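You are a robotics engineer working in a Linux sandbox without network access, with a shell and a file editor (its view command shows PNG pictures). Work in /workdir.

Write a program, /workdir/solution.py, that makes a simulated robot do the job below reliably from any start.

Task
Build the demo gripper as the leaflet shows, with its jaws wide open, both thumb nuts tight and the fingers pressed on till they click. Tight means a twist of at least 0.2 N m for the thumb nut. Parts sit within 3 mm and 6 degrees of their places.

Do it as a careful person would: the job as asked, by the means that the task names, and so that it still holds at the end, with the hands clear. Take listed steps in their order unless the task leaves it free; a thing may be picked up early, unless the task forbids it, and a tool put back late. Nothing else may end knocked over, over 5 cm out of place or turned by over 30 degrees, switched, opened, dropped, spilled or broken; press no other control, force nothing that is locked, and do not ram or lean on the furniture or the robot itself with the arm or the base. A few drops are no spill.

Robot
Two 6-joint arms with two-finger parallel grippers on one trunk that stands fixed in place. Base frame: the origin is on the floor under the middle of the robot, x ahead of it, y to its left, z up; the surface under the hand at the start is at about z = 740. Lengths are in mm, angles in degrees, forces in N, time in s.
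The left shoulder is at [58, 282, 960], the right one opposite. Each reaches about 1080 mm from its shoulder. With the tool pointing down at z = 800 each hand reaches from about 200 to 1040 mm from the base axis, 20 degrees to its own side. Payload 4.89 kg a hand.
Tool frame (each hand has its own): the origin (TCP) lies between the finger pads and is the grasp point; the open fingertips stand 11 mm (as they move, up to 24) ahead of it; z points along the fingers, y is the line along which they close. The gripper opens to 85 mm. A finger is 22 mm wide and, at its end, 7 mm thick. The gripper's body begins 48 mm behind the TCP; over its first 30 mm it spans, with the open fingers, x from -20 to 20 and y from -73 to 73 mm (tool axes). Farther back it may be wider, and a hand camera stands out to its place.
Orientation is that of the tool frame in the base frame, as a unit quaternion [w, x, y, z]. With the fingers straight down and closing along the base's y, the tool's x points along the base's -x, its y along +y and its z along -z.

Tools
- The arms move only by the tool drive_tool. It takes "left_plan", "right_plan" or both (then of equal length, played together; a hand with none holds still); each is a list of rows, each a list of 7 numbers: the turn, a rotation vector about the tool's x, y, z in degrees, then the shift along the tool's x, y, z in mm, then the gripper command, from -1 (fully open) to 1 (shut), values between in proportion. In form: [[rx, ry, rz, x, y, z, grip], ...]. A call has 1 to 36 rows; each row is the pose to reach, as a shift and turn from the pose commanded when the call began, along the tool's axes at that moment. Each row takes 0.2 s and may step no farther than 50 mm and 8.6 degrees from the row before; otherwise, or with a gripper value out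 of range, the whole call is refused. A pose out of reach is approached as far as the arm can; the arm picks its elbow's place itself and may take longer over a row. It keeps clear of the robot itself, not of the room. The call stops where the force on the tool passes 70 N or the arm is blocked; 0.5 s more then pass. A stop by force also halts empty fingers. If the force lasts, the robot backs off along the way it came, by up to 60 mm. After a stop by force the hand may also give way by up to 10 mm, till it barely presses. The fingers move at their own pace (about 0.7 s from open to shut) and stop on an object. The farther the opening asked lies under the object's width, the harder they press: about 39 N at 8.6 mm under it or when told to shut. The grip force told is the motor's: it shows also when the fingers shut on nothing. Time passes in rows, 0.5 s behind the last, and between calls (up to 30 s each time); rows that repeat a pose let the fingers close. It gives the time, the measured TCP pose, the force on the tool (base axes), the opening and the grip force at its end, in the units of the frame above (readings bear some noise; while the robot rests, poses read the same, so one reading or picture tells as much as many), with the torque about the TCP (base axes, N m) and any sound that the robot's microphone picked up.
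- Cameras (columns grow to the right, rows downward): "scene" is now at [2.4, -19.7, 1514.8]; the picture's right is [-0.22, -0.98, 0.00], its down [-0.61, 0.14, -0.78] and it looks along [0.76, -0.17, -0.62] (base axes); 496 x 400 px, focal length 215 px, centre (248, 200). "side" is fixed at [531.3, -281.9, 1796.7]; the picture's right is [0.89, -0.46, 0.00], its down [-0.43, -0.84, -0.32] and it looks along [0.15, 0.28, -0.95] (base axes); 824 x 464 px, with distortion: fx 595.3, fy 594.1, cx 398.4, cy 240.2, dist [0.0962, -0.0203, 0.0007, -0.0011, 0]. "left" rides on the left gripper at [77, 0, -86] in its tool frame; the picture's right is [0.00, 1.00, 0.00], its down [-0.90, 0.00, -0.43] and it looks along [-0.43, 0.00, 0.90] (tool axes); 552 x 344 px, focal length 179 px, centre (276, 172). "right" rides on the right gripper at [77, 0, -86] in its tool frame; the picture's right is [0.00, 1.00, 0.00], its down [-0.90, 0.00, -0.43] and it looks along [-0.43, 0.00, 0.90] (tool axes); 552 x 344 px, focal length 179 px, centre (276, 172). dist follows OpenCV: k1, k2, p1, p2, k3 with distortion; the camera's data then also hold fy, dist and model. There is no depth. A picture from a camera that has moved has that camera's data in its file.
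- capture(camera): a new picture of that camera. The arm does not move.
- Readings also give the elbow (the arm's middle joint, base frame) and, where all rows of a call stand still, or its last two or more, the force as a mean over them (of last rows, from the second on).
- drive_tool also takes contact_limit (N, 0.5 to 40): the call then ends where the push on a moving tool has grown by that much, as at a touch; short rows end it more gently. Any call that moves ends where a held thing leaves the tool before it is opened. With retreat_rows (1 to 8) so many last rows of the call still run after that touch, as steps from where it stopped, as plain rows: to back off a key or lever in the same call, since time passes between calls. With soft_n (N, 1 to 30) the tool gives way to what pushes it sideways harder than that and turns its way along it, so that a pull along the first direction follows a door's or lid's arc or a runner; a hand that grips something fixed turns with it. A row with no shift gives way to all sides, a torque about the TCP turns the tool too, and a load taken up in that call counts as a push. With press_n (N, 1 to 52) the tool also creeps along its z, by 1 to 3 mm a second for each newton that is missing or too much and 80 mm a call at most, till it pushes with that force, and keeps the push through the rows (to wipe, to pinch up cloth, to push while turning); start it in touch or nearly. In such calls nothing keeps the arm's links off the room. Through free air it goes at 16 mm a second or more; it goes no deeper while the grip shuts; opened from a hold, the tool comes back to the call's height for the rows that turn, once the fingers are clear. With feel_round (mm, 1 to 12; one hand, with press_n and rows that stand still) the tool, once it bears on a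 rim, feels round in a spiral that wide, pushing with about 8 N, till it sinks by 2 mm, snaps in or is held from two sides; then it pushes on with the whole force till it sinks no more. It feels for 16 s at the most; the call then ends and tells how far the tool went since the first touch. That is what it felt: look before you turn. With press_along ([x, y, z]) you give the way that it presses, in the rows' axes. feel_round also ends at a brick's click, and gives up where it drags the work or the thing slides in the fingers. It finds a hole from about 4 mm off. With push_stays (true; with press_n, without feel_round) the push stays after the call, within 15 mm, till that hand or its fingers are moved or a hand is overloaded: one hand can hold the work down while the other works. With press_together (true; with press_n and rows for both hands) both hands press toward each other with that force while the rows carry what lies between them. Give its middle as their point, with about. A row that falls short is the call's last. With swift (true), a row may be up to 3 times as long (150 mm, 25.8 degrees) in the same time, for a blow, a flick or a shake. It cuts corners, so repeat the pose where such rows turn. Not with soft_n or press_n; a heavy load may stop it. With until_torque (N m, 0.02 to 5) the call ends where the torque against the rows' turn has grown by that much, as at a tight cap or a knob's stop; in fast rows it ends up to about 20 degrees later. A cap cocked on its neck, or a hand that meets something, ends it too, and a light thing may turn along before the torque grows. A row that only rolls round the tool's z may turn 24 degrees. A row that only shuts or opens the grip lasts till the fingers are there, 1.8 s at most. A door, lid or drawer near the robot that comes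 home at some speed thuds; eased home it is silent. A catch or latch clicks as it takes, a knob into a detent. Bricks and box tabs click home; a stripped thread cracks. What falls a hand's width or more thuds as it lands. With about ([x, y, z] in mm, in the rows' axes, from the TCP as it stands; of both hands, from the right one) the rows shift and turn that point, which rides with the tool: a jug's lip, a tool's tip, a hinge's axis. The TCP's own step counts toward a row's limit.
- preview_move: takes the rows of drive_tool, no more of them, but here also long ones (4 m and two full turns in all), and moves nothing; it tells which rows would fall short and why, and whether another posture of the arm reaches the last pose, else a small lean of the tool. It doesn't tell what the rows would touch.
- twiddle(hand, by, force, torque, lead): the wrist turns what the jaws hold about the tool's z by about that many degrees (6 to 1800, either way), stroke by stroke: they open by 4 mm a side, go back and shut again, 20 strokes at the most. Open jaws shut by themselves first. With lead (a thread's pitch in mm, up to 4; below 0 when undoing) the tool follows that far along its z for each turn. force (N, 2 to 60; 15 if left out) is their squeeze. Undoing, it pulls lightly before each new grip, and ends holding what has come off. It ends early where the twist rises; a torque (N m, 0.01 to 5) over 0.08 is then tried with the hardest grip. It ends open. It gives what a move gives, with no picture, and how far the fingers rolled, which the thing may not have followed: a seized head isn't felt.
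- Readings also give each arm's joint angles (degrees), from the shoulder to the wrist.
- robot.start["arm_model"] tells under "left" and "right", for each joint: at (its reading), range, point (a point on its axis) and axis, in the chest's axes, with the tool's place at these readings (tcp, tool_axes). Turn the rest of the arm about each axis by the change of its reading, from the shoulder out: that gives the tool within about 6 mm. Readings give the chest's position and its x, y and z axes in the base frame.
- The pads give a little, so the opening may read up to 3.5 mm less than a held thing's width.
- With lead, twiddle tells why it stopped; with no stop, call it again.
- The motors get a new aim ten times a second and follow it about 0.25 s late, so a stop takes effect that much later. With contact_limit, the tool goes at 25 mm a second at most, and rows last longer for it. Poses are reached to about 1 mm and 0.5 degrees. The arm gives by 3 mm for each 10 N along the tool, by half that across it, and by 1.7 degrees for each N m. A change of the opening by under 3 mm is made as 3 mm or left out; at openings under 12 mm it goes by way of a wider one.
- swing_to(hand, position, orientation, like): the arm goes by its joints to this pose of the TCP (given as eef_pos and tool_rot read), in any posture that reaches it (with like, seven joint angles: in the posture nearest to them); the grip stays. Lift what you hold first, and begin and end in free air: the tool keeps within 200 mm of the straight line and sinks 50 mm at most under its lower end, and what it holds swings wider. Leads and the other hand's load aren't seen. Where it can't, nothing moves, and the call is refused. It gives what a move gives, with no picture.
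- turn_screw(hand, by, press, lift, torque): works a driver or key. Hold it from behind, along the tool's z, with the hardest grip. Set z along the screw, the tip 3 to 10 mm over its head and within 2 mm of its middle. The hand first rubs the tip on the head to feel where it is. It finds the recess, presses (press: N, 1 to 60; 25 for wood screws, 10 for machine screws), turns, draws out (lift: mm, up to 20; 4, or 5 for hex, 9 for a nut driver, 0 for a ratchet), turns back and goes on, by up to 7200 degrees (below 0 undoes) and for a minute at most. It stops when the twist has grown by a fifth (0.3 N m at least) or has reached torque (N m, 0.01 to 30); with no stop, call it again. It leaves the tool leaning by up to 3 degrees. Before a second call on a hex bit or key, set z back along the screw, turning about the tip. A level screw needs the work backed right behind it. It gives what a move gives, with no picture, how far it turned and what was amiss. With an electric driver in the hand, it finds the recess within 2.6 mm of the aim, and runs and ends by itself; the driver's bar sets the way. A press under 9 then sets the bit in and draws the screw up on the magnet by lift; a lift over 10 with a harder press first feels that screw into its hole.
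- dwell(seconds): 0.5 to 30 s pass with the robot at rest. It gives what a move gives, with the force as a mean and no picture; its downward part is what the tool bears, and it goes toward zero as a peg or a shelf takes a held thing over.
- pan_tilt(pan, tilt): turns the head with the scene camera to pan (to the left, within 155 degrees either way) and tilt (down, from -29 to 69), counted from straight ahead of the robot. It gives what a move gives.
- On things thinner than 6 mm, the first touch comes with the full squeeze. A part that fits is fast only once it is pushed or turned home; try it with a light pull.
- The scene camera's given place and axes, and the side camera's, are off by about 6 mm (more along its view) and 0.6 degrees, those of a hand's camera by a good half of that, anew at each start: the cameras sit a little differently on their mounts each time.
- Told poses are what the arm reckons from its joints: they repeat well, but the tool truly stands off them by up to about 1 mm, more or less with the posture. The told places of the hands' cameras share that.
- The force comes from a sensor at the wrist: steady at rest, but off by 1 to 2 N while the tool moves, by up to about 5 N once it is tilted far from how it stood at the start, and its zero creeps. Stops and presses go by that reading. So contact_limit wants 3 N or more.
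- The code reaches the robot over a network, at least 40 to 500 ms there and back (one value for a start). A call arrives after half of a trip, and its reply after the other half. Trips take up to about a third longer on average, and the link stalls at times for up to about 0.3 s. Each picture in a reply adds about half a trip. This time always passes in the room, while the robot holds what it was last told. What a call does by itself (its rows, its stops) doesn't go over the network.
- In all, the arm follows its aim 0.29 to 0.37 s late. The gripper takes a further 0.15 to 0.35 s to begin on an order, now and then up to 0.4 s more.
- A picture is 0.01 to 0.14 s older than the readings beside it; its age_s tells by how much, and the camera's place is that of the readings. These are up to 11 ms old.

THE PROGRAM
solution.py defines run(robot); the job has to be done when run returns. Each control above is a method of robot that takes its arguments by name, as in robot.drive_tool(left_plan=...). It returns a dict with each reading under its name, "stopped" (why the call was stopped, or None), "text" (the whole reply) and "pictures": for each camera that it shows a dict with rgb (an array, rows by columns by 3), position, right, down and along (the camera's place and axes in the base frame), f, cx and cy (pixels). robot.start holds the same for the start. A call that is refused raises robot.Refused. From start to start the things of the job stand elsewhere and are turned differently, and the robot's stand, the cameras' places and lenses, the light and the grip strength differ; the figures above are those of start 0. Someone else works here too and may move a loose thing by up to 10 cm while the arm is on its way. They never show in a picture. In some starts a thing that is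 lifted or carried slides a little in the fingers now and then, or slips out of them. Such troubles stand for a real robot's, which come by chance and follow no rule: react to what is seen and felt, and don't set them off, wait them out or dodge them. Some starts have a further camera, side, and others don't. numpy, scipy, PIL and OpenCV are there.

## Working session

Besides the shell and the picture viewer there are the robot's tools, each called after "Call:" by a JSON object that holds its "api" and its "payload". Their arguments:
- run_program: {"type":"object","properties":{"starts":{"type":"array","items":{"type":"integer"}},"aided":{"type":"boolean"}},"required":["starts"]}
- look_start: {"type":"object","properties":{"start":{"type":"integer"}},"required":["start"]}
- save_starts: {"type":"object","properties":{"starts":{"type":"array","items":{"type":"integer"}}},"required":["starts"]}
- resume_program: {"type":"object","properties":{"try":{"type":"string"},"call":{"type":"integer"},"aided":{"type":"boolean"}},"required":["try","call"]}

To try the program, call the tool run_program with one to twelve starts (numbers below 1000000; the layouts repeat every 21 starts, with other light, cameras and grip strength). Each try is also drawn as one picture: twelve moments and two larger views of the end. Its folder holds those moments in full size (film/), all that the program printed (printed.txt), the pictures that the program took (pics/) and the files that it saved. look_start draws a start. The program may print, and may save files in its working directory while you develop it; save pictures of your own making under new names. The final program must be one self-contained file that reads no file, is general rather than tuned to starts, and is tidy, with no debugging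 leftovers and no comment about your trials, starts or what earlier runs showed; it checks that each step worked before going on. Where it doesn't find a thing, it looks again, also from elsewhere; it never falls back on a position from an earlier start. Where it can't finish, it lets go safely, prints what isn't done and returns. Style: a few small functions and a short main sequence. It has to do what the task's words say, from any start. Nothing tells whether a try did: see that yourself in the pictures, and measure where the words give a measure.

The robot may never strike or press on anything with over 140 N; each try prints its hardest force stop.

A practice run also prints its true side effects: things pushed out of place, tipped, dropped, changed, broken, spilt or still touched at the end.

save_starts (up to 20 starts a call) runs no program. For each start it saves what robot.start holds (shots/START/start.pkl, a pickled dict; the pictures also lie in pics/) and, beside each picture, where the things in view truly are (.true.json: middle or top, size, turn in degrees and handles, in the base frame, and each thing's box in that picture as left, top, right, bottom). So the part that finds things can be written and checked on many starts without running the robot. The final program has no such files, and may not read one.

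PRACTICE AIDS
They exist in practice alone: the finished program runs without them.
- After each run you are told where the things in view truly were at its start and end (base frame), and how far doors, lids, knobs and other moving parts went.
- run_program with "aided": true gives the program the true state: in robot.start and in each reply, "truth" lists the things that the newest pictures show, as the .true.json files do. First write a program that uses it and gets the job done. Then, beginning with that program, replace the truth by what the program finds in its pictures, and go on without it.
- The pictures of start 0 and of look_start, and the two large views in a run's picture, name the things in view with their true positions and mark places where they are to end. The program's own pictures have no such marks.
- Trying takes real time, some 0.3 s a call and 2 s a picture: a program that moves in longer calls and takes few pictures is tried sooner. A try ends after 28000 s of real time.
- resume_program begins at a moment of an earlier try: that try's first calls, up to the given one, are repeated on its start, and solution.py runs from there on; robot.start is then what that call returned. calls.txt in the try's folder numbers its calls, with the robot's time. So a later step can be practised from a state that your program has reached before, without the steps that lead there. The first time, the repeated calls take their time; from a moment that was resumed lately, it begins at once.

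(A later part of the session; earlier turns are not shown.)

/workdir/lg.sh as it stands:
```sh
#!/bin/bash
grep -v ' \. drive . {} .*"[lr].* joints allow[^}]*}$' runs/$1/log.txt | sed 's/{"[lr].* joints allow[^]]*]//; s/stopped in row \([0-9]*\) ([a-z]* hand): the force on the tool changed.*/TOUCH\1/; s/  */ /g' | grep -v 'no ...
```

```bash
cd /workdir && cat src/b_vis.py src/c_find.py
```

```text
# ---------------------------------------------------------------- fitting models to pictures

class View:
    """A picture of a hand camera, with the tool's pose and what the hand hides."""

    def __init__(self, picture, hand):
        told = shift(*picture['position'] + hand.bias)
        told[:3, :3] = Rotation.from_matrix(np.c_[picture['right'], picture['down'], picture['along']]).as_matrix()
        self.hand, self.tool, self.width = hand, told @ inv(MOUNT), hand.width
        self.jaws = jaws_shape(hand.width)
        self.screens = [(self.jaws, self.tool)]
        self.f, self.centre = picture['f'], np.array([picture['cx'], picture['cy']]) - 0.5
        self.rgb = np.asarray(picture['rgb'], np.float32)
        self.size = np.array(self.rgb.shape[1::-1])
        soft = cv2.GaussianBlur(self.rgb, (0, 0), 0.6)
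        self.slopes = [cv2.Scharr(soft, -1, *d, scale=1 / 32) for d in ((1, 0), (0, 1))]
        self.level = cv2.GaussianBlur(self.rgb.mean(2), (0, 0), 3) + 25

    @property
    def camera(self):
        return self.tool @ self.hand.mount

    def pixels(self, in_camera):
        return self.centre + self.f * in_camera[..., :2] / np.maximum(in_camera[..., 2:], 1)

    def inside(self, uv, margin=3):
        return ((uv > margin) & (uv < self.size - 1 - margin)).all(-1)

    def on_level(self, uv, z):
        """Where the rays through these pixels meet the height z."""
        rays = np.concatenate([(uv - self.centre) / self.f, np.ones_like(uv[..., :1])], -1) @ self.camera[:3, :3].T
        eye = self.camera[:3, 3]
        return eye + rays * (z - eye[2]) / np.minimum(rays[..., 2:], -0.05)

    def silhouette(self, shape, T):
        mask, C = np.zeros(self.size[::-1], np.uint8), inv(self.camera) @ T
        for solid in shape.solids:
            uv = np.round(8 * self.pixels(apply(C, solid.corners))).astype(np.int32)
            cv2.fillConvexPoly(mask, cv2.convexHull(uv), 1, shift=3)
        return mask > 0

    def share_seen(self, shape, T):
        """The share of a shape that is within the picture and not behind the hand."""
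        points = apply(T, shape.points[::5])
        hidden = self.jaws.hides(apply(inv(self.tool), points), self.hand.mount[:3, 3])
        return np.mean(self.inside(self.pixels(apply(inv(self.camera), points))) & ~hidden)

    @staticmethod
    def sample(image, uv, how=cv2.INTER_LINEAR):
        return cv2.remap(image, uv.astype(np.float32), None, how, borderMode=cv2.BORDER_REPLICATE)

    def outline(self, shape, C, screens=()):
        """The visible edge points of a shape at C (camera frame), their pixels and normals."""
        i = shape.seen_from(inv(C)[:3, 3])
        points = apply(C, shape.points[i])
        uv = self.pixels(points)
        along = self.pixels(points + 0.1 * shape.along[i] @ C[:3, :3].T) - uv
        keep = self.inside(uv) & (np.linalg.norm(along, axis=1) > 2 / np.maximum(points[:, 2], 1))
        for screen, T in screens:
            S = inv(T) @ self.camera
            keep[keep] = ~screen.hides(apply(S, points[keep]), S[:3, 3])
        return shape.points[i][keep], uv[keep], unit(along[keep])[:, ::-1] * (1, -1)

    def edge_near(self, uv, normal, reach):
        """How far along each normal the likeliest edge lies, and how clear it is (0 to 1)."""
        if not len(uv):
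            return np.zeros(0), np.zeros(0)
        s = np.arange(-reach - 0.5, reach + 0.51, 0.5)
        n = normal[:, None]
        line = uv[:, None] + s[:, None] * n
        g = sum(self.sample(slope, line + k * n[..., ::-1] * (1, -1), cv2.INTER_CUBIC) * n[..., axis, None]
                for axis, slope in enumerate(self.slopes) for k in (-0.8, 0, 0.8)) / 3
        g = np.sqrt((g ** 2).mean(2)) / self.sample(self.level, uv[:, None])
        peak = (g[:, 1:-1] >= g[:, :-2]) & (g[:, 1:-1] > g[:, 2:])
        worth = peak * np.sqrt(g[:, 1:-1]) * np.exp(-(s[1:-1] / reach) ** 2)
        i, j = np.arange(len(uv)), worth.argmax(1) + 1
        a, b, c = g[i, j - 1], g[i, j], g[i, j + 1]
        clear = peak.any(1) * np.clip((b - 0.012) / 0.04, 0, 1)
        return np.where(clear > 0, s[j] + 0.25 * (a - c) / np.minimum(a - 2 * b + c, -1e-9), 0), clear


def align(scene, spread, reaches):
    """Finds the numbers x that lay the models on the pictures' edges.

    scene(x) lists (view, shape, pose in the camera frame, screens); spread tells how
    far each number is likely to be from zero. Returns x and the share of edges met.
    """
    spread = np.asarray(spread, float)
    free = np.flatnonzero(spread)
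    x, score = np.zeros(len(spread)), 0.0
    for reach in reaches:
        marks = []
        for view, shape, C, screens in scene(x):
            points, uv, normal = view.outline(shape, C, screens)
            offset, clear = view.edge_near(uv, normal, reach)
            marks.append((points, uv + offset[:, None] * normal, normal, clear))
        clear = np.concatenate([m[3] for m in marks])
        if len(clear) < 8:
            return x, 0.0

        def errors(x):
            return np.concatenate([((view.pixels(apply(C, points)) - found) * normal).sum(1)
                                   for (view, _, C, _), (points, found, normal, _) in zip(scene(x), marks)])
        e = r = errors(x)
        J = np.stack([(errors(x + 0.01 * np.eye(len(x))[k]) - e) / 0.01 for k in free], 1)
        prior = spread[free] ** -2
        for _ in range(6):
            w = clear / (1 + (r / (0.3 * reach)) ** 2)
            step = -np.linalg.solve(J.T @ (J * w[:, None]) + np.diag(prior), J.T @ (w * e) + prior * x[free])
            r = e + J @ step
        x[free] += step
        score = np.mean(clear * np.exp(-(r / 0.8) ** 2))
    return x, score


def fit(views, shape, T, spread, reaches=(4, 2.5, 1.5, 1.5), screens=(), pivot=None):
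    """Refines the pose T of a shape; spread holds the likely shifts and turns in the pivot's axes."""
    if pivot is None:
        pivot = shift(*apply(T, shape.middle))
    after = inv(pivot) @ T
    sights = [(view, inv(view.camera) @ pivot, [*view.screens, *screens]) for view in views]
    x, score = align(lambda x: [(view, shape, before @ nudge(x) @ after, hiders) for view, before, hiders in sights],
                     spread, reaches)
    return pivot @ nudge(x) @ after, score


def best_fit(views, shape, starts, spread, **options):
    """The best of the fits from several starts; the first start wins a near tie."""
    fits = [fit(views, shape, T, spread, **options) for T in starts]
    return max(fits, key=lambda found: found[1] + 0.03 * (found is fits[0]))


def mount_from_pads(view):
    """The camera's true mount, from where it sees the hand's own pads, and the fit's score."""
    pads = jaws_shape(view.width, 'lus')
    tries = []
    for x in -5, 0, 5:
        for y in -4, 0, 4:
            first = shift(x, y) @ MOUNT
            d, score = align(lambda d: [(view, pads, inv(first @ nudge(d)), ())],
                             [5, 5, 5, 0.2, 0.2, 0.2], (12, 8, 5, 3, 2, 1.5))
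            tries.append((first @ nudge(d), score))
    return max(tries, key=lambda t: t[1])


def mount_from_views(views, shape, T):
    """Refines a camera's mount and the pose of a shape that it saw from several sides."""
    pads, first = jaws_shape(views[0].width, 'lus'), views[0].hand.mount

    def scene(x):
        C = inv(first @ nudge(x[:6]))
        return [item for view in views for item in (
            (view, pads, C, ()), (view, shape, C @ inv(view.tool) @ T @ nudge(x[6:]), view.screens))]
    x, score = align(scene, [1, 1, 1, 0.3, 0.3, 0.3, 3, 3, 2, 0, 0, 2], (4, 3, 2, 1.5, 1.5))
    return first @ nudge(x[:6]), T @ nudge(x[6:]), score


# ---------------------------------------------------------------- the kinds of parts

class Kind:
    """A kind of part: its model, colours and symmetry, and the ways to lie and to be held.

    A pinch is a point between the pads, the line along which they close, the width
    there, and how far the fingertips go past the point. From a tilt of perch degrees
    the part settles upright by itself.
    """

    def __init__(self, name, shape, count, colours, period, pinches, perch=0):
        self.name, self.shape, self.count, self.colours = name, shape, count, colours
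        self.period, self.pinches, self.round = period, pinches, period < 90
        self.symmetries = np.array([pose(yaw=a) for a in range(0, 360, max(period, 15))])
        self.perch = up(self.lying(-pose(pitch=-perch)[2, :3]), 3)

    def lying(self, down):
        """The pose in which the part touches z = 0 with this direction of its own pointing down."""
        T = np.eye(4)
        T[:3, :3] = Rotation.align_vectors([(0, 0, -1)], [down])[0].as_matrix()
        return up(T, -self.shape.lowest(T))

    def turn_between(self, A, B):
        """By how much two poses differ in which side of the part is up."""
        if self.name == 'pinion':
            return abs(abs(wrap(tilt_of(A), 180)) - abs(wrap(tilt_of(B), 180)))
        return tilt_of(A @ self.symmetries @ inv(B)).min()

    def turns_needed(self, T):
        """How many quarter turns it takes to stand the part upright."""
        return int((self.turn_between(T, np.eye(4)) + 60) // 90)

    @cached_property
    def rests(self):
        """The poses in which the part stays on a table, upright first."""
        hull, centre = ConvexHull(self.shape.corners).equations, self.shape.filling(1.5).mean(0)
        rests = [np.eye(4)]
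        for height, down in sorted(zip(-hull[:, 3] - hull[:, :3] @ centre, hull[:, :3]), key=lambda face: face[0]):
            spread = centre + height * down + 0.1 * height * np.cross(down, np.vstack([np.eye(3), -np.eye(3)]))
            if (spread @ hull[:, :3].T + hull[:, 3]).max() < 0.05:
                if all(self.turn_between(self.lying(down), rest) > 12 for rest in rests):
                    rests.append(self.lying(down))
        return rests

    @cached_property
    def grasps(self):
        """For each pinch its width, the tool poses (part's frame) that touch nothing else of the part, and their costs."""
        groups = []
        for rank, (point, line, width, depth) in enumerate(self.pinches):
            poses, costs = [], []
            for lean, less, side in product(np.arange(0, 360, 7.5), (0, 1.5, 3), (0, 2, -2, 4, -4, 6, -6)):
                G = shift(*point) @ line @ pose(pitch=lean) @ shift(side, 0, depth - less - fingertip(width))
                if hand_shape(width + 1).gap(G, self.shape.cloud) > 0.4:
                    flips = [G] if self.round else [G, G @ pose(yaw=180)]
                    poses += [self.symmetries @ flip for flip in flips]
                    costs += [rank + 2 * less + 2 * abs(side)] * len(flips) * len(self.symmetries)
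            groups.append((width, np.vstack(poses), np.array(costs)))
        return groups


ALONG_X, ALONG_Y, ALONG_Z = pose(yaw=90), np.eye(4), pose(roll=90)
BODY = Kind('body', body_shape(), 1, 'any', 180, [((28, 0, 36), ALONG_Y, 58, 10)])
BUSH = Kind('bush', bush_shape(), 1, 'warm grey', 1, [
    ((0, 0, 7), ALONG_Y, 12, 4), ((0, 0, 9), ALONG_Y, 12, 3), ((0, 0, 1), ALONG_Y, 18, 6)], perch=20)
PINION = Kind('pinion', pinion_shape(), 1, 'grey', 30, [((0, 0, 5), pose(yaw=15), 27.3, 3)])
RACK = Kind('rack', rack_shape(), 2, 'grey', 360, [
    ((0, 0, 25), ALONG_X, 12, 6), ((0, 0, 25), ALONG_Y, 12, 6),
    ((0, -2, 9), ALONG_X, 18, 4), ((0, -14, 7.5), ALONG_Z, 15, 4), ((25, -17, 7.5), ALONG_Z, 15, 4)])
COVER = Kind('cover', cover_shape(), 1, 'blue', 180, [((0, 0, 12.5), pose(yaw=a), 22, 5.5) for a in (0, 90, 45, 135)]
             + [((30, 0, 2.4), ALONG_Y, 58, 10)], perch=67.5)
NUT = Kind('nut', nut_shape(), 2, 'grey', 1, [((0, 0, 10), ALONG_Y, 25, 3)])
FINGER = Kind('finger', finger_shape(), 2, 'warm', 360, [((0, 0, 16), ALONG_Y, 22, 6), ((0, 0, 14), ALONG_X, 22, 4)])
BLACK_PAD = Shape([box(11, 13.9, -7.7, 7.7, 34.4, 60.4)])
KINDS = BODY, BUSH, PINION, RACK, COVER, NUT, FINGER


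class Thing:
    """A part as it was seen; quality tells how well its model met the picture (0 to 1)."""

    def __init__(self, kind, T, quality=1.0, shape=None):
        self.kind, self.shape, self.pose, self.quality = kind, shape or kind.shape, T, quality

    @property
    def middle(self):
        return apply(self.pose, self.shape.middle)

    @property
    def cloud(self):
        return apply(self.pose, self.shape.cloud)

    def spread(self, shift_by, turn_by, tilt_by=0.0, rise_by=0.0):
        """The freedom to give it in a fit; a round part that stands has no turn to find."""
        plain = self.kind.period == 1 and tilt_of(self.pose) % 175 < 5
        return [shift_by, shift_by, rise_by, tilt_by, tilt_by, 0 if plain else turn_by]


# ---------------------------------------------------------------- finding the parts

def grow(mask, by):
    size = 2 * abs(by) + 1
    how = cv2.dilate if by > 0 else cv2.erode
    return how(mask.astype(np.uint8), cv2.getStructuringElement(cv2.MORPH_ELLIPSE, (size, size))) > 0


def patches(mask, least):
    """The connected patches of a mask that have at least so many pixels, largest first."""
    _, labels, stats, _ = cv2.connectedComponentsWithStats(mask.astype(np.uint8), connectivity=4)
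    return [labels == i for i in np.argsort(-stats[:, 4]) if i and stats[i, 4] >= least]


def centre_of(mask):
    return np.argwhere(mask).mean(0)[::-1]


class Colours:
    """A picture sorted into bare mat, the parts' colours, and what cannot be told.

    Colours count relative to the mat's, which is the bluest plain colour on the table.
    """

    def __init__(self, view):
        logs = np.log(cv2.GaussianBlur(view.rgb, (0, 0), 0.7) + 8)
        self.view, self.clear = view, ~grow(np.any([view.silhouette(*screen) for screen in view.screens], 0), 3)
        self.floor = view.on_level(np.dstack(np.indices(self.clear.shape)[::-1]), TABLE)[..., :2]
        smooth = self.clear & (np.sqrt((view.slopes[0] ** 2 + view.slopes[1] ** 2).mean(2)) < 0.035 * view.level)
        warm = logs[..., 0] - logs[..., 2]
        ahead = smooth & (abs(self.floor - (850, 0)) < (250, 600)).all(2) & (warm > -0.55)
        if ahead.sum() < 500:
            ahead = self.clear
        logs -= np.median(logs[ahead & (abs(warm - np.percentile(warm[ahead], 25, method='lower')) < 0.06)], 0)
        self.warm, self.red, self.light = logs[..., 0] - logs[..., 2], logs[..., 0] - logs[..., 1], logs.mean(2)
        self.taken = np.zeros_like(self.clear)
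        self.mat = np.any([self.taken, *patches(smooth & (abs(self.warm) < 0.09) & (self.light > -1.1), 1200)], 0)
        field = np.zeros(self.clear.shape, np.uint8)
        if self.mat.any():
            cv2.fillConvexPoly(field, cv2.convexHull(cv2.findNonZero(self.mat.astype(np.uint8))), 1)
        self.known = grow(field, -2) & self.clear

    def mask(self, colour):
        blue, warm = grow(grow(self.clear & (self.warm < -0.4), -1), 1), self.clear & (self.warm > 0.55)
        other = self.known & ~self.mat & ~self.taken
        if colour == 'grey':
            other &= ~grow(blue | warm, 2)
        return {'blue': blue, 'warm': warm}.get(colour, grow(grow(other, -2), 2)) & ~self.taken

    def take(self, thing):
        self.taken |= grow(self.view.silhouette(thing.shape, thing.pose), 3)

    def bare(self, thing):
        """The share of a thing's silhouette in which there is only mat."""
        mask = self.view.silhouette(thing.shape, thing.pose)
        return self.mat[mask].mean() if mask.any() else 0.0

    def is_near(self, point):
        eye = self.view.camera[:3, 3]
        return np.linalg.norm(point - eye) < 1.7 * (eye[2] - TABLE)

    def blobs(self, colour):
        """The well seen patches of a colour that are not printed on the leaflet, and how freely they lie in view."""
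        for blob in patches(self.mask(colour), 12):
            ring = grow(blob, 6) & ~grow(blob, 3)
            free = (self.clear if colour in ('blue', 'warm') else self.known)[ring].mean() if ring.any() else 0
            near = self.is_near(self.view.on_level(centre_of(blob), TABLE))
            if near and free > 0.4 and (grow(blob, 14) & self.mat).any():
                yield blob, free

    def suit(self, thing, mask):
        """How well the colours within a thing's silhouette suit its kind (0 to 1)."""
        if thing.kind is FINGER:
            facing = apply(inv(thing.pose), self.view.camera[:3, 3])[0] > 11
            pad, inner = self.view.silhouette(BLACK_PAD, thing.pose) & facing, grow(mask, -1) & self.clear
            return np.mean(((self.warm > 0.55) != pad)[inner]) ** 2 if inner.any() else 0.0
        ring = grow(mask, 8) & self.mat
        light = np.percentile(self.light[mask], 75) - (np.median(self.light[ring]) if ring.any() else 0)
        warm = np.percentile(self.warm[mask], 75)
        likely = {BUSH: warm > 0.4 and self.red[mask].mean() < 0.42,
                  PINION: light > -0.1 and warm < 0.45, NUT: light < 0 and warm < 0.3}
        return 1.0 if likely.get(thing.kind, True) else 0.3

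    def rate(self, thing, blob):
        """How well a thing fills a blob, has the right colours and is in view (0 to 1)."""
        mask = self.view.silhouette(thing.shape, thing.pose)
        if not mask.any():
            return 0.0
        fill = (1 - self.mat[mask].mean()) ** 2 * grow(mask, 2)[blob].mean() ** 0.5
        return fill * self.suit(thing, mask) * self.view.share_seen(thing.shape, thing.pose)


def guesses(colours, blob, model, level=TABLE):
    """A few things, turned unlike each other, whose silhouettes cover the blob and little of the mat."""
    view, shape, centre, area = colours.view, model.shape, centre_of(blob), blob.sum()
    weight, found = cv2.GaussianBlur(blob.astype(np.float32) - colours.mat, (0, 0), 1.5), []
    period = model.kind.period if tilt_of(model.pose) % 179 < 1 else 360
    for yaw in np.arange(0, period, 7.5 if period < 90 else 12):
        T = pose((0, 0, level), yaw) @ model.pose
        middle = apply(T, shape.middle)
        T[:3, 3] += view.on_level(centre, middle[2]) - middle
        mask = view.silhouette(shape, T)
        if 0.15 < mask.sum() / area < 4:
            x, y, w, h = cv2.boundingRect(mask.astype(np.uint8))
            slack = 3 + max(w, h) // 3
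            window = cv2.getRectSubPix(weight, (w + 2 * slack, h + 2 * slack), (x + (w - 1) / 2, y + (h - 1) / 2))
            sums = cv2.matchTemplate(window, mask[y:y + h, x:x + w].astype(np.float32), cv2.TM_CCORR)
            _, best, _, at = cv2.minMaxLoc(sums)
            T[:3, 3] += view.on_level(centre + at - slack, middle[2]) - view.on_level(centre, middle[2])
            found.append((best, yaw, T))
        elif not found:
            break
    kept = {}
    for _, yaw, T in sorted(found, key=lambda f: -f[0]):
        if len(kept) < 5 and all(abs(wrap(yaw - other)) > period / 18 for other in kept):
            kept[yaw] = Thing(model.kind, T, 0, shape)
    return list(kept.values())


def explain(sightings, models):
    """The thing that best explains a blob seen in one or more pictures; the models lie at the origin as it may lie."""
    tries = [thing for model in models for colours, blob in sightings for thing in guesses(colours, blob, model)]
    for thing in tries:
        thing.pose, score = fit([colours.view for colours, _ in sightings], thing.shape, thing.pose, thing.spread(4, 8))
        thing.quality = score * np.mean([colours.rate(thing, blob) for colours, blob in sightings])
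    return max(tries, key=lambda thing: thing.quality, default=None)


def find(colours, models):
    """All things in a picture that are like these models."""
    things = []
    for colour in 'any', 'blue', 'warm', 'grey':
        for blob, free in colours.blobs(colour):
            thing = explain([(colours, blob)], [model for model in models if colour in model.kind.colours])
            if thing and thing.quality * free > 0.25:
                thing.quality *= free
                colours.take(thing)
                things.append(thing)
    return things
```

```bash
cd /workdir && cat src/z_dev.py sv.py ld.py mk.sh; ./lg.sh 012_start11 | wc -l; cat runs/012_start11/printed.txt | tail -30
```

```text
import pickle as _pk, time as _time, traceback as _tb
np.set_printoptions(precision=2, suppress=True, linewidth=200)
_views, _log, _st = [], [], dict(depth=0, t=0.0, truth=None, calls=0)
def P(T): return f"[{T[0,3]:.1f} {T[1,3]:.1f} {T[2,3]:.1f}] r{turn_of(T).round(1)}"
def L(*a): _log.append(f"{_st['t']:6.1f} #{_st['calls']:<3d} " + '  ' * _st['depth'] + ' '.join(map(str, a)))
def _s(x):
    if isinstance(x, Hand): return x.side
    if isinstance(x, Thing): return f"<{x.kind.name} {P(x.pose)} q{x.quality:.2f}>"
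    if isinstance(x, Kind): return x.name
    if isinstance(x, Step): return x.name
    if isinstance(x, Move): return f"Move({x.hand.side} {_s(x.part)} w{x.width} lean {180-tilt_of(x.part.pose@x.grasp):.0f}/{180-tilt_of(x.target@x.grasp):.0f} twist {x.hand.twist(x.part.pose@x.grasp):.0f}/{x.hand.twist(x.target@x.grasp):.0f} G{P(x.grasp)} -> {P(x.target)} {x.final})"
    if isinstance(x, View): return f"view{x.n}"
    if isinstance(x, np.ndarray) and x.shape == (4, 4): return P(x)
    if isinstance(x, (list, tuple)): return '(' + ', '.join(map(_s, x)) + ')' if len(x) < 12 else '(...)'
    if isinstance(x, float): return f"{x:.2f}"
    if isinstance(x, np.ndarray): return str(x)
    if isinstance(x, (Bench, Builder, Colours, Shape)) or callable(x): return '.'
    return str(x)
def _trace(owner, name, after=None, args=True):
    f = owner[name] if isinstance(owner, dict) else getattr(owner, name)
    def g(*a, **k):
        L(name, *(map(_s, a) if args else ())); _st['depth'] += 1; t0 = _time.process_time()
        try:
            r = f(*a, **k)
            if r is not None or after: L('->', _s(r) if r is not None else '', after(*a) if after else '', f'({_time.process_time()-t0:.1f}s)' if _time.process_time()-t0 > 3 else '')
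            return r
        except Setback as e:
            if not getattr(e, 'told', 0): L('!! SETBACK', e); e.told = 1
            raise
        finally: _st['depth'] -= 1
    if isinstance(owner, dict): owner[name] = g
    else: setattr(owner, name, g)
for _n in 'survey locate examine pick set_down slide_body check_body install mount press_on confirm tighten reach_for_nut empty_hands withdraw'.split(): _trace(Builder, _n)
_trace(Builder, 'calibrate', lambda b, h: P(inv(MOUNT) @ h.mount))
_trace(Builder, 'lower', lambda b, h, goal, near: P(inv(goal) @ h.tool))
_trace(Hand, 'refit_load', lambda h, v: f"{P(h.job.grasp @ h.load.pose)} q{h.load.quality:.2f}")
_trace(Bench, 'refit_body', lambda b, v: _s(b.body))
_trace(Bench, 'measure', args=False); _trace(Bench, 'note', args=False)
_trace(globals(), 'next_move', args=False); _trace(globals(), 'mount_from_pads', args=False); _trace(globals(), 'mount_from_views', args=False)
_fit0 = fit
def fit(views, shape, T, *a, **k):
    r = _fit0(views, shape, T, *a, **k)
    import sys
    if sys._getframe(1).f_code.co_name == 'pick': L('prefit', P(inv(T) @ r[0]), round(r[1], 2))
    return r
_N = {'gripper body': 'body', 'flanged bush': 'bush', 'pinion gear': 'pinion', 'jaw rack': 'rack', 'gripper cover': 'cover', 'thumb nut': 'nut', 'gripper finger': 'finger'}
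class _Robot:
    def __init__(s, r): s._r, s.start, s.Refused = r, r.start, r.Refused
    def __getattr__(s, name):
        def call(**k):
            o = getattr(s._r, name)(**k); _st['calls'] += 1; _st['t'] = o.get('time', _st['t']); _st['truth'] = o.get('truth')
            if name != 'capture':
                side = k.get('hand') or ('left' if 'left_plan' in k else 'right')
                opts = {a: b for a, b in k.items() if not a.endswith('_plan') and a != 'hand'}
                ex = {a: b for a, b in o.items() if not a.startswith(('left', 'right', 'chest', 'head')) and a not in ('text', 'pictures', 'time', 'truth', 'stopped')}
                if o['stopped'] or ex or opts or len(k.get(side + '_plan', ())) <= 2 and k[side + '_plan'][0][:6] == [0] * 6:
                    L(' .', name[:5], side[0], opts, 'at', o[side + '_eef_pos'], 'F', o[side + '_contact_force'], 'M', o[side + '_torque'], 'w', o[side + '_grip_width'], str(o['stopped'] or '')[:110], ex or '')
                if 'feel_round' in k: L('   ', o['text'][-300:].replace('\n', ' | '))
            else: _st['pic'] = o['pictures'][k['camera']]
            return o
        return call
_look0 = Hand.look
def _look(self):
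    v = _look0(self); v.n = len(_views); pic = dict(_st['pic']); pic['rgb'] = cv2.imencode('.png', np.asarray(pic['rgb']))[1]
    _views.append(dict(pic=pic, side=self.side, width=self.width, mount=self.mount, bias=self.bias.copy(), body=_st['b'].bench.body and _st['b'].bench.body.pose, built=[(p.kind.name, p.pose) for p in _st['b'].bench.built], time=_st['t'], truth=_st['truth'], load=self.load and (self.load.kind.name, self.load.pose), tag=''))
    odd = [f"{_N[t['name']]} {t['centre']} y{t['yaw']} t{t['tilt']}" for t in _st['truth'] or [] if t['name'] in _N and (t['tilt'] > 2 or self.load and _N[t['name']] == self.load.kind.name)]
    if self.load and _st['truth']:
        c = [t for t in _st['truth'] if _N.get(t['name']) == self.load.kind.name]
        if c: odd.append('INHAND ' + str(min((apply(inv(v.tool), t['centre']) - self.load.middle for t in c), key=np.linalg.norm).round(1)))
    L(f'look view{v.n}', self.side[0], P(v.tool), 'TRUE' if odd else '', *odd)
    return v
Hand.look = _look
_init0 = Builder.__init__
def _init(self, robot): _st['b'] = self; _init0(self, robot)
Builder.__init__ = _init
_lose0 = Builder.lose_load
def _lose(self, hand):
    kind = hand.load.kind
    try: _lose0(self, hand)
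    except Setback:
        d = apart(hand.tool, self.bench.body.pose)
        print('DROP', kind.name, 'after', round(_st['t'] - _st.get('tp', 0), 1), 'tool z', round(hand.tool[2, 3]), 'from body', round(d))
        if d < 130:
            self.let_go(hand)
            for turn in (-135, -45, 45, 135):
                self.look_at(hand, self.bench.body.middle, turn); _views[-1]['tag'] = 'drop ' + kind.name
            B = self.bench.body.pose
            print('   now', [(apply(inv(B), t['centre']).round().tolist(), t['tilt']) for t in _st['truth'] or [] if _N.get(t['name']) == kind.name])
        raise
Builder.lose_load = _lose
_pick0 = Builder.pick
def _pick(self, move): _pick0(self, move); _st['tp'] = _st['t']; _st['picks'] = _st.get('picks', 0) + 1
Builder.pick = _pick
_run0 = run
def run(robot):
    try:
        _run0(_Robot(robot))
    except BaseException:
        L(_tb.format_exc()); raise
    finally:
        print('robot time', _st['t'], 'calls', _st['calls'], 'picks', _st.get('picks'), 'cpu', round(_time.process_time()))
        _pk.dump(_views, open('views.pkl', 'wb')); open('log.txt', 'w').write('\n'.join(_log) + '\n')
import sys
from ld import *
V=views(sys.argv[1]); idx=[int(a) for a in sys.argv[2].split(',')]; crop=len(sys.argv)>3
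ims=[bgr(V[i]) for i in idx]
if crop: ims=[i[40:260,146:406] for i in ims]
sheet(ims,'v/s.png',3 if crop else 2,2 if crop else 1.3,idx)
import pickle,glob,cv2,numpy as np
def views(run):
    V=pickle.load(open(f'runs/{run}/views.pkl','rb'))
    for v in V:
        if v['pic']['rgb'].ndim<3: v['pic']['rgb']=cv2.imdecode(v['pic']['rgb'],1)
    return V
def bgr(v): return np.ascontiguousarray(v['pic']['rgb'][...,::-1])
def sheet(ims,out,cols,sc=1,names=None):
    ims=[cv2.resize(i,None,fx=sc,fy=sc,interpolation=cv2.INTER_CUBIC) if sc!=1 else i.copy() for i in ims]
    if names:
        for i,n in zip(ims,names): cv2.putText(i,str(n),(3,14),0,0.5,(0,255,255),1)
    h=max(i.shape[0] for i in ims); w=max(i.shape[1] for i in ims)
    ims=[cv2.copyMakeBorder(i,0,h-i.shape[0],0,w-i.shape[1],0) for i in ims]
    while len(ims)%cols: ims.append(np.zeros_like(ims[0]))
    cv2.imwrite(out,np.vstack([np.hstack(ims[i:i+cols]) for i in range(0,len(ims),cols)]))
#!/bin/bash
cd /workdir; cat src/a_geo.py src/b_vis.py src/c_find.py src/d_hand.py src/e_bench.py src/f_job.py "$@" > solution.py; python3 -c "import runpy; runpy.run_path('solution.py')"; wc -l solution.py
477
Setback: the body is not where it was seen
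Setback: the body is not where it was seen
Setback: the left hand fell short of its goal
Setback: the left hand fell short of its goal
Setback: the left hand fell short of its goal
Setback: the left hand fell short of its goal
Setback: the left hand fell short of its goal
Not done: fitting the first finger, fitting the second finger
robot time 1082.9 calls 362 picks 13 cpu 62
```

```bash
cd /workdir && ./lg.sh 012_start11 | grep -n 'install\|tighten\|SETBACK' | cut -c1-150
```

```text
34: 68.4 #27 install . bush
56: 96.6 #42 install . pinion
79: 124.2 #57 install . first rack
102: 154.0 #72 install . second rack
124: 180.4 #87 install . cover
146: 211.3 #102 install . first thumb nut
169: 235.3 #117 tighten . first thumb nut
199: 494.0 #146 install . second thumb nut
222: 523.7 #162 tighten . second thumb nut
240: 686.5 #179 !! SETBACK the body is not where it was seen
246: 690.2 #181 tighten . second thumb nut
250: 698.0 #184 !! SETBACK the body is not where it was seen
256: 701.7 #186 tighten . second thumb nut
264: 717.5 #195 install . first finger
300: 782.2 #225 !! SETBACK the left hand fell short of its goal
306: 784.4 #227 install . first finger
333: 833.0 #246 !! SETBACK the left hand fell short of its goal
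343: 852.9 #255 install . first finger
367: 888.4 #271 !! SETBACK the left hand fell short of its goal
378: 908.6 #280 install . first finger
401: 945.2 #296 !! SETBACK the left hand fell short of its goal
411: 965.4 #305 install . first finger
471:1063.0 #353 !! SETBACK the left hand fell short of its goal
```

```bash
cd /workdir && ./lg.sh 012_start11 | cut -c1-250 | sed -n '146,306p'
```

```text
 211.3 #102 install . first thumb nut
 211.3 #102 locate . nut
 215.8 #104 look view37 l [784.1 159.8 862.8] r[ -15.9 -179.1 0.2] 
 215.8 #104 -> True <body [725.0 31.8 740.0] r[ 0. 0. 150.9] q0.66> 
 215.8 #104 -> (., (<finger [914.3 108.3 740.0] r[ -0. -0. -99.] q0.40>, <nut [783.4 160.0 740.0] r[0. 0. 0.] q0.68>)) 
 215.8 #104 -> <nut [783.4 160.0 740.0] r[0. 0. 0.] q0.68> 
 215.8 #104 -> Move(left <nut [783.4 160.0 740.0] r[0. 0. 0.] q0.68> w25 lean 0/0 twist -5/39 G[-0.0 0.0 31.0] r[ 23.5 178.5 -0. ] -> [707.0 -0.6 805.0] r[ 0. 0. 30.9] True) 
 218.8 #106 look view38 l [783.3 160.6 815.9] r[ 23.4 178.2 -0. ] 
 218.8 #106 prefit [-0.1 0.6 0.0] r[0. 0. 0.] 0.73
 222.8 #108 . drive l {'contact_limit': 8} at [783.0, 159.7, 770.7] F [0.5, 0.9, -0.4] M [-0.13, 0.11, 0.02] w 39.1 
 224.3 #110 look view39 l [783.2 160.2 770.8] r[ 23.3 178.2 -0. ] 
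 224.3 #110 prefit [-0.1 -0.3 0.0] r[0. 0. 0.] 0.65
 224.3 #110 mount . left first thumb nut
 227.9 #112 look view40 l [707.8 -0.8 863.9] r[-25.2 178.1 -0.1] TRUE nut [707.0, -1.0, 841.0] y-179.0 t1 nut [691.0, -197.0, 747.0] y99.0 t0 INHAND [ 0.7 -0. -0.3]
 227.9 #112 -> [-0.2 0.1 0.2] r[ 0. 0.3 -0.1] q0.65 
 227.9 #112 -> True <body [725.5 32.2 740.0] r[ 0. 0. 151.1] q0.61> 
 229.4 #113 lower . left [707.7 -0.4 835.8] r[-25.3 177.9 0.1] 8
 233.0 #114 . drive l {'contact_limit': 6} at [707.5, -0.3, 841.1] F [-0.2, 0.4, 0.2] M [-0.05, -0.03, 0.01] w 24.4 TOUCH15
 233.0 #114 -> True [-0.2 0.4 -5.6] r[-0.2 0.1 -0.3] 
 235.3 #116 confirm . left <nut [0.0 37.1 70.0] r[0. 0. 0.] q1.00>
 235.3 #117 look view41 l [707.5 -1.0 857.7] r[-25.9 178. 0.3] 
 235.3 #117 -> True <body [725.2 32.0 740.0] r[ 0. 0. 151.2] q0.63> 
 235.3 #117 -> ([-0.0 37.1 70.0] r[ 0.1 0.4 -0. ], 0.68) 
 235.3 #117 tighten . first thumb nut
 235.3 #117 reach_for_nut . left <nut [0.0 37.1 70.0] r[0. 0. 0.] q1.00>
 242.1 #120 look view42 l [707.4 -0.2 863.2] r[136.4 117. 0.1] 
 242.1 #120 -> True <body [725.4 32.3 740.0] r[ 0. 0. 151.1] q0.65> 
 242.1 #120 -> ([0.0 37.1 69.6] r[0. 0. 0.], 0.74) 
 246.4 #122 . drive l {'contact_limit': 8} at [707.2, -0.9, 841.4] F [-0.2, 0.5, 0.0] M [-0.04, -0.02, 0.01] w 32.5 
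 246.4 #122 -> 69.62 
 313.1 #123 . twidd l {'by': 1800.0, 'force': 15, 'torque': 0.3, 'lead': 1.0} at [707.3, -0.3, 839.9] F [-0.8, 0.4, -0.7] M [-0.16, -0.04, 0.02] w 37.7 {'fingers rolled': 980.0, 'strokes': 6}
 313.1 #123 reach_for_nut . left <nut [0.0 37.1 69.6] r[0. 0. 0.] q1.00>
 318.2 #126 look view43 l [707.1 0.4 862.8] r[136.8 116.7 0.1] 
 318.2 #126 -> True <body [725.3 32.9 740.0] r[ 0. 0. 151.1] q0.63> 
 318.2 #126 -> ([0.0 37.1 68.0] r[0. 0. 0.], 0.76) 
 322.3 #128 . drive l {'contact_limit': 8} at [706.9, -0.0, 839.2] F [0.0, 1.0, -0.3] M [-0.12, -0.01, 0.03] w 33.6 
 322.3 #128 -> 68.02 
 387.3 #129 . twidd l {'by': 1447.871469551642, 'force': 15, 'torque': 0.3, 'lead': 1.0} at [706.4, -0.7, 837.6] F [0.2, 0.9, -0.8] M [-0.14, 0.07, 0.04] w 38.0 {'fingers rolled': 980.0, 'strokes': 6}
 387.3 #129 reach_for_nut . left <nut [0.0 37.1 68.0] r[0. 0. 0.] q1.00>
 392.6 #132 look view44 l [707.1 0.8 861.3] r[136.8 116.9 0.2] 
 392.6 #132 -> True <body [725.5 32.9 740.0] r[ 0. 0. 150.9] q0.60> 
 392.6 #132 -> ([-0.0 37.1 65.3] r[ 0. 0. -0.], 0.67) 
 397.0 #134 . drive l {'contact_limit': 8} at [707.6, -0.2, 836.5] F [-0.3, 0.5, -0.2] M [-0.05, -0.04, 0.02] w 32.8 
 397.0 #134 -> 65.29 
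 405.3 #136 . drive l {'until_torque': 0.3} at [707.3, -0.2, 836.4] F [-3.6, 1.3, 0.5] M [-0.22, 0.04, 0.06] w 25.2 
 478.6 #137 . twidd l {'by': 463.5093951331737, 'force': 15, 'torque': 0.3, 'lead': 1.0} at [707.0, -0.6, 837.1] F [-0.3, -0.5, -0.7] M [-0.18, 0.03, 0.0] w 37.1 {'fingers rolled': 396.0, 'strokes': 9}
 478.6 #137 reach_for_nut . left <nut [-0.0 37.1 65.3] r[ 0. 0. -0.] q1.00>
 483.9 #140 look view45 l [707.5 0.1 858.5] r[-137. -116.5 0.3] 
 483.9 #140 -> True <body [725.3 32.8 740.0] r[ 0. 0. 150.9] q0.59> 
 483.9 #140 -> ([-0.0 37.1 64.8] r[ 0. 0. -0.], 0.67) 
 488.0 #142 . drive l {'contact_limit': 8} at [706.7, 0.6, 836.0] F [-0.5, 0.6, 0.2] M [-0.06, -0.07, 0.03] w 33.1 
 488.0 #142 -> 64.76 
 491.7 #144 . drive l {'until_torque': 0.3} at [706.9, 0.7, 836.1] F [1.0, 0.7, 0.2] M [-0.09, 0.1, -0.02] w 24.4 stopped in row 4 (left hand): the torque grew by the amount asked; the commanded pose is now the measured one {'stopped in row 4 (left h
 494.0 #146 install . second thumb nut
 494.0 #146 locate . nut
 503.3 #149 look view46 r [692.2 -197.7 861.7] r[-12.7 179.5 -0.3] 
 503.3 #149 -> False <body [725.3 32.8 740.0] r[ 0. 0. 150.9] q0.49> 
 503.3 #149 -> (., (<nut [691.6 -197.8 740.0] r[0. 0. 0.] q0.68>)) 
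 503.3 #149 -> <nut [691.6 -197.8 740.0] r[0. 0. 0.] q0.68> 
 503.3 #149 -> Move(right <nut [691.6 -197.8 740.0] r[0. 0. 0.] q0.68> w25 lean 0/0 twist 7/5 G[-0.0 -0.0 31.0] r[-23.5 178.5 0. ] -> [743.4 65.2 805.0] r[ 0. 0. 15.9] True) 
 506.3 #151 look view47 r [691.5 -197.7 816.3] r[-23.4 178.4 0.2] 
 506.3 #151 prefit [0.3 0.1 0.0] r[0. 0. 0.] 0.73
 510.0 #153 . drive r {'contact_limit': 8} at [691.7, -198.0, 772.0] F [0.5, 0.3, 0.2] M [-0.04, 0.1, 0.02] w 38.9 
 511.7 #155 look view48 r [691.9 -198.2 771.3] r[-23.4 178.5 -0.6] 
 511.7 #155 prefit [-0.1 -0.6 0.0] r[0. 0. 0.] 0.67
 511.7 #155 mount . right second thumb nut
 516.2 #157 look view49 r [743.6 65.0 865.3] r[ 47.4 -173.5 0.5] TRUE nut [706.0, -1.0, 812.0] y155.0 t0 nut [743.0, 65.0, 842.0] y114.0 t1 INHAND [ 0.3 0.4 -0.5]
 516.2 #157 -> [-0.2 0.0 -1.4] r[-0.5 3.4 0. ] q0.62 
 516.2 #157 -> True <body [724.8 31.9 740.0] r[ 0. 0. 150.8] q0.66> 
 518.0 #158 lower . right [741.3 63.5 837.3] r[-46.8 170.3 0.9] 8
 521.6 #159 . drive r {'contact_limit': 6} at [740.9, 63.5, 842.7] F [0.5, -0.3, 1.7] M [0.02, 0.11, 0.02] w 24.9 TOUCH15
 521.6 #159 -> True [0.1 -0.1 -4.6] r[ 0.1 -0.2 0.1] 
 523.7 #161 confirm . right <nut [0.0 -37.1 70.0] r[0. 0. 0.] q1.00>
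 523.7 #162 look view50 r [741.5 63.3 858.2] r[-46.8 170.6 0.9] 
 523.7 #162 -> True <body [724.7 31.8 740.0] r[ 0. 0. 150.9] q0.55> 
 523.7 #162 -> ([-0.0 -37.1 69.5] r[-0.1 -1. -0. ], 0.67) 
 523.7 #162 tighten . second thumb nut
 523.7 #162 reach_for_nut . right <nut [0.0 -37.1 70.0] r[0. 0. 0.] q1.00>
 529.6 #165 look view51 r [741.7 64.9 863.8] r[-116.3 136.9 -0.3] 
 529.6 #165 -> True <body [724.3 31.8 740.0] r[ 0. 0. 151.] q0.53> 
 529.6 #165 -> ([0.0 -37.1 69.1] r[0. 0. 0.], 0.66) 
 534.1 #167 . drive r {'contact_limit': 8} at [742.7, 63.8, 840.7] F [0.2, -0.1, 0.2] M [0.0, 0.05, 0.0] w 32.8 
 534.1 #167 -> 69.10 
 595.6 #168 . twidd r {'by': 1800.0, 'force': 15, 'torque': 0.3, 'lead': 1.0} at [742.6, 64.1, 840.2] F [0.7, 0.0, 0.3] M [-0.02, 0.12, 0.0] w 58.0 {'fingers rolled': 930.0, 'strokes': 6}
 595.6 #168 reach_for_nut . right <nut [0.0 -37.1 69.1] r[0. 0. 0.] q1.00>
 605.0 #172 look view52 r [742.2 64.2 862.0] r[ 116.9 -136.8 0.1] 
 605.0 #172 -> True <body [724.2 31.8 740.0] r[ 0. 0. 150.9] q0.51> 
 605.0 #172 -> ([0.0 -37.1 66.6] r[0. 0. 0.], 0.67) 
 609.1 #174 . drive r {'contact_limit': 8} at [742.5, 64.2, 839.0] F [1.0, 0.5, -0.1] M [-0.08, 0.16, 0.01] w 33.1 
 609.1 #174 -> 66.63 
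 677.0 #175 . twidd r {'by': 948.2444115462977, 'force': 15, 'torque': 0.3, 'lead': 1.0} at [745.1, 66.0, 838.0] F [0.9, 0.1, -0.1] M [-0.04, 0.14, 0.0] w 85.3 {'fingers rolled': 930.0, 'strokes': 6}
 677.0 #175 reach_for_nut . right <nut [0.0 -37.1 66.6] r[0. 0. 0.] q1.00>
 686.5 #179 look view53 r [741.9 63.9 859.9] r[ 116.9 -136.6 -0.4] 
 686.5 #179 -> False <body [724.2 31.8 740.0] r[ 0. 0. 150.9] q0.26> 
 686.5 #179 !! SETBACK the body is not where it was seen
 686.5 #179 empty_hands .
 686.5 #179 check_body .
 690.2 #181 look view54 r [724.5 31.6 898.1] r[-38. 175.6 0.2] 
 690.2 #181 -> False <body [724.2 31.8 740.0] r[ 0. 0. 150.9] q0.35> 
 690.2 #181 -> (., (<finger [598.7 95.5 740.0] r[ 0. 0. 134.7] q0.53>, <finger [914.4 110.2 740.0] r[ -0. -0. -92.8] q0.28>)) 
 690.2 #181 tighten . second thumb nut
 690.2 #181 reach_for_nut . right <nut [0.0 -37.1 66.6] r[0. 0. 0.] q1.00>
 698.0 #184 look view55 r [714.3 -5.5 859.3] r[ 123.9 -130.5 -0.1] 
 698.0 #184 -> False <body [729.5 28.2 740.0] r[ 0. 0. -23.1] q0.48> 
 698.0 #184 !! SETBACK the body is not where it was seen
 698.0 #184 empty_hands .
 698.0 #184 check_body .
 701.7 #186 look view56 r [730.5 27.8 897.8] r[-37.6 175.9 -0.2] 
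 701.7 #186 -> True <body [729.4 28.0 740.0] r[ 0. 0. -23.1] q0.61> 
 701.7 #186 -> (., (<finger [598.6 95.5 740.0] r[ 0. 0. 135.1] q0.53>, <finger [914.2 110.0 740.0] r[ -0. -0. -93.6] q0.27>)) 
 701.7 #186 tighten . second thumb nut
 701.7 #186 reach_for_nut . right <nut [0.0 -37.1 66.6] r[0. 0. 0.] q1.00>
 707.5 #189 look view57 r [714.7 -5.8 860.6] r[-123.6 130.8 0.1] 
 707.5 #189 -> True <body [729.3 28.7 740.0] r[ 0. 0. -23.3] q0.50> 
 707.5 #189 -> ([0.0 -37.1 63.8] r[0. 0. 0.], 0.59) 
 711.6 #191 . drive r {'contact_limit': 8} at [715.0, -5.1, 836.4] F [0.5, 0.1, 0.2] M [-0.04, 0.1, 0.01] w 32.8 
 711.6 #191 -> 63.78 
 715.2 #193 . drive r {'until_torque': 0.3} at [715.3, -5.3, 835.7] F [0.9, -0.1, 0.2] M [-0.05, 0.08, -0.04] w 24.4 stopped in row 4 (right hand): the torque grew by the amount asked; the commanded pose is now the measured one {'stopped in row 4 (ri
 717.5 #195 install . first finger
 717.5 #195 locate . finger
 728.2 #198 look view58 l [893.7 113.1 883.2] r[ 17.1 169.5 -1.6] 
 728.2 #198 -> (., (<finger [912.5 109.7 740.0] r[ -0. -0. -98.2] q0.64>)) 
 728.2 #198 -> <finger [912.5 109.7 740.0] r[ -0. -0. -98.2] q0.64> 
 728.2 #198 -> Move(left <finger [912.5 109.7 740.0] r[ -0. -0. -98.2] q0.64> w22 lean 15/15 twist -91/9 G[-4.7 0.0 33.5] r[ 0. 165. 0.] -> [818.5 180.0 740.0] r[0. 0. 0.] False) 
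 734.1 #200 look view59 l [915.1 128.5 827.1] r[128.1 110.8 -16.5] 
 734.1 #200 prefit [0.3 -0.5 0.0] r[ 0. 0. -0.1] 0.57
 738.4 #202 . drive l {'contact_limit': 8} at [912.4, 113.3, 773.3] F [-0.2, 2.6, 0.8] M [-0.25, -0.04, 0.0] w 36.0 
 740.0 #204 look view60 l [912.6 113.8 773.7] r[127.8 110.7 -17.5] 
 740.0 #204 prefit [0.3 -0.3 0.0] r[ 0. 0. -0.9] 0.51
 740.0 #204 set_down . left [818.5 180.0 740.0] r[0. 0. 0.]
 744.3 #206 look view61 l [813.7 180.0 785.8] r[ -1.4 164.4 0.5] TRUE finger [597.0, 97.0, 771.0] y137.0 t0 finger [818.0, 179.0, 783.0] y1.0 t1 INHAND [ 1.9 -0.7 -0.4]
 744.3 #206 -> [-4.0 -0.2 1.8] r[ 0.1 9.9 -1.1] q0.64 
 748.0 #208 . drive l {'contact_limit': 5} at [812.6, 179.9, 774.3] F [-1.2, 0.2, 0.5] M [-0.02, -0.2, 0.04] w 22.0 TOUCH6
 751.2 #210 locate . finger
 754.8 #212 look view62 l [819.9 180.0 886.0] r[ 12.2 179.5 0.1] 
 754.8 #212 -> False <body [729.3 28.7 740.0] r[ 0. 0. -23.3] q0.49> 
 754.8 #212 -> (., (<finger [822.9 180.4 740.0] r[0. 0. 0.4] q0.62>)) 
 754.8 #212 -> <finger [822.9 180.4 740.0] r[0. 0. 0.4] q0.62> 
 754.8 #212 -> Move(left <finger [822.9 180.4 740.0] r[0. 0. 0.4] q0.62> w22 lean 0/0 twist 8/-3 G[-0.0 0.0 34.1] r[ 0. 180. 0.] -> [684.1 48.1 805.5] r[ 0. 0. -23.3] True) 
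 759.9 #214 look view63 l [822.7 180.2 832.0] r[ -0.8 179.9 0.1] 
 759.9 #214 prefit [-0.2 -0.1 0.0] r[0. 0. 0.3] 0.55
 764.2 #216 . drive l {'contact_limit': 8} at [821.9, 180.2, 774.3] F [0.5, 0.5, 0.0] M [-0.04, 0.05, 0.03] w 36.5 
 766.1 #218 look view64 l [822.1 180.4 774.4] r[ 1.3 -179.7 0. ] 
 766.1 #218 prefit [0.0 0.0 0.0] r[0. 0. 0.2] 0.51
 766.1 #218 mount . left first finger
 769.8 #220 look view65 l [684.0 48.7 871.8] r[ -36.3 -176. 0.1] TRUE finger [597.0, 97.0, 771.0] y137.0 t0 finger [685.0, 47.0, 868.0] y-23.0 t0 INHAND [ 0.4 -1.2 0.4]
 769.8 #220 -> [-0.4 0.1 0.9] r[ 0.1 -0.6 -0. ] q0.49 
 769.8 #220 -> True <body [729.8 28.5 740.0] r[ 0. 0. -23.7] q0.65> 
 771.5 #221 lower . left [685.5 47.9 838.7] r[ -36.8 -175.6 -0.1] 8
 776.1 #222 . drive l {'contact_limit': 6} at [685.4, 47.0, 840.6] F [0.1, 1.2, 0.5] M [-0.13, 0.02, 0.03] w 22.0 TOUCH18
 776.1 #222 -> True [-0.3 -0.3 -2.2] r[-0. -0.3 0.1] 
 776.1 #222 press_on . left
 778.8 #223 . drive l {'press_n': 30} at [686.1, 47.1, 835.9] F [-2.9, 2.8, 28.3] M [-0.21, 0.05, 0.06] w 22.0 {'heard': 'snap'}
 778.8 #223 -> True 
 782.2 #225 !! SETBACK the left hand fell short of its goal
 782.2 #225 empty_hands .
 782.2 #225 check_body .
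 784.4 #227 look view66 l [729.7 27.9 895.3] r[ 31.7 177.1 0.3] 
 784.4 #227 -> True <body [729.9 28.7 740.0] r[ 0. 0. -23.4] q0.64> 
 784.4 #227 -> (., ()) 
 784.4 #227 install . first finger
```

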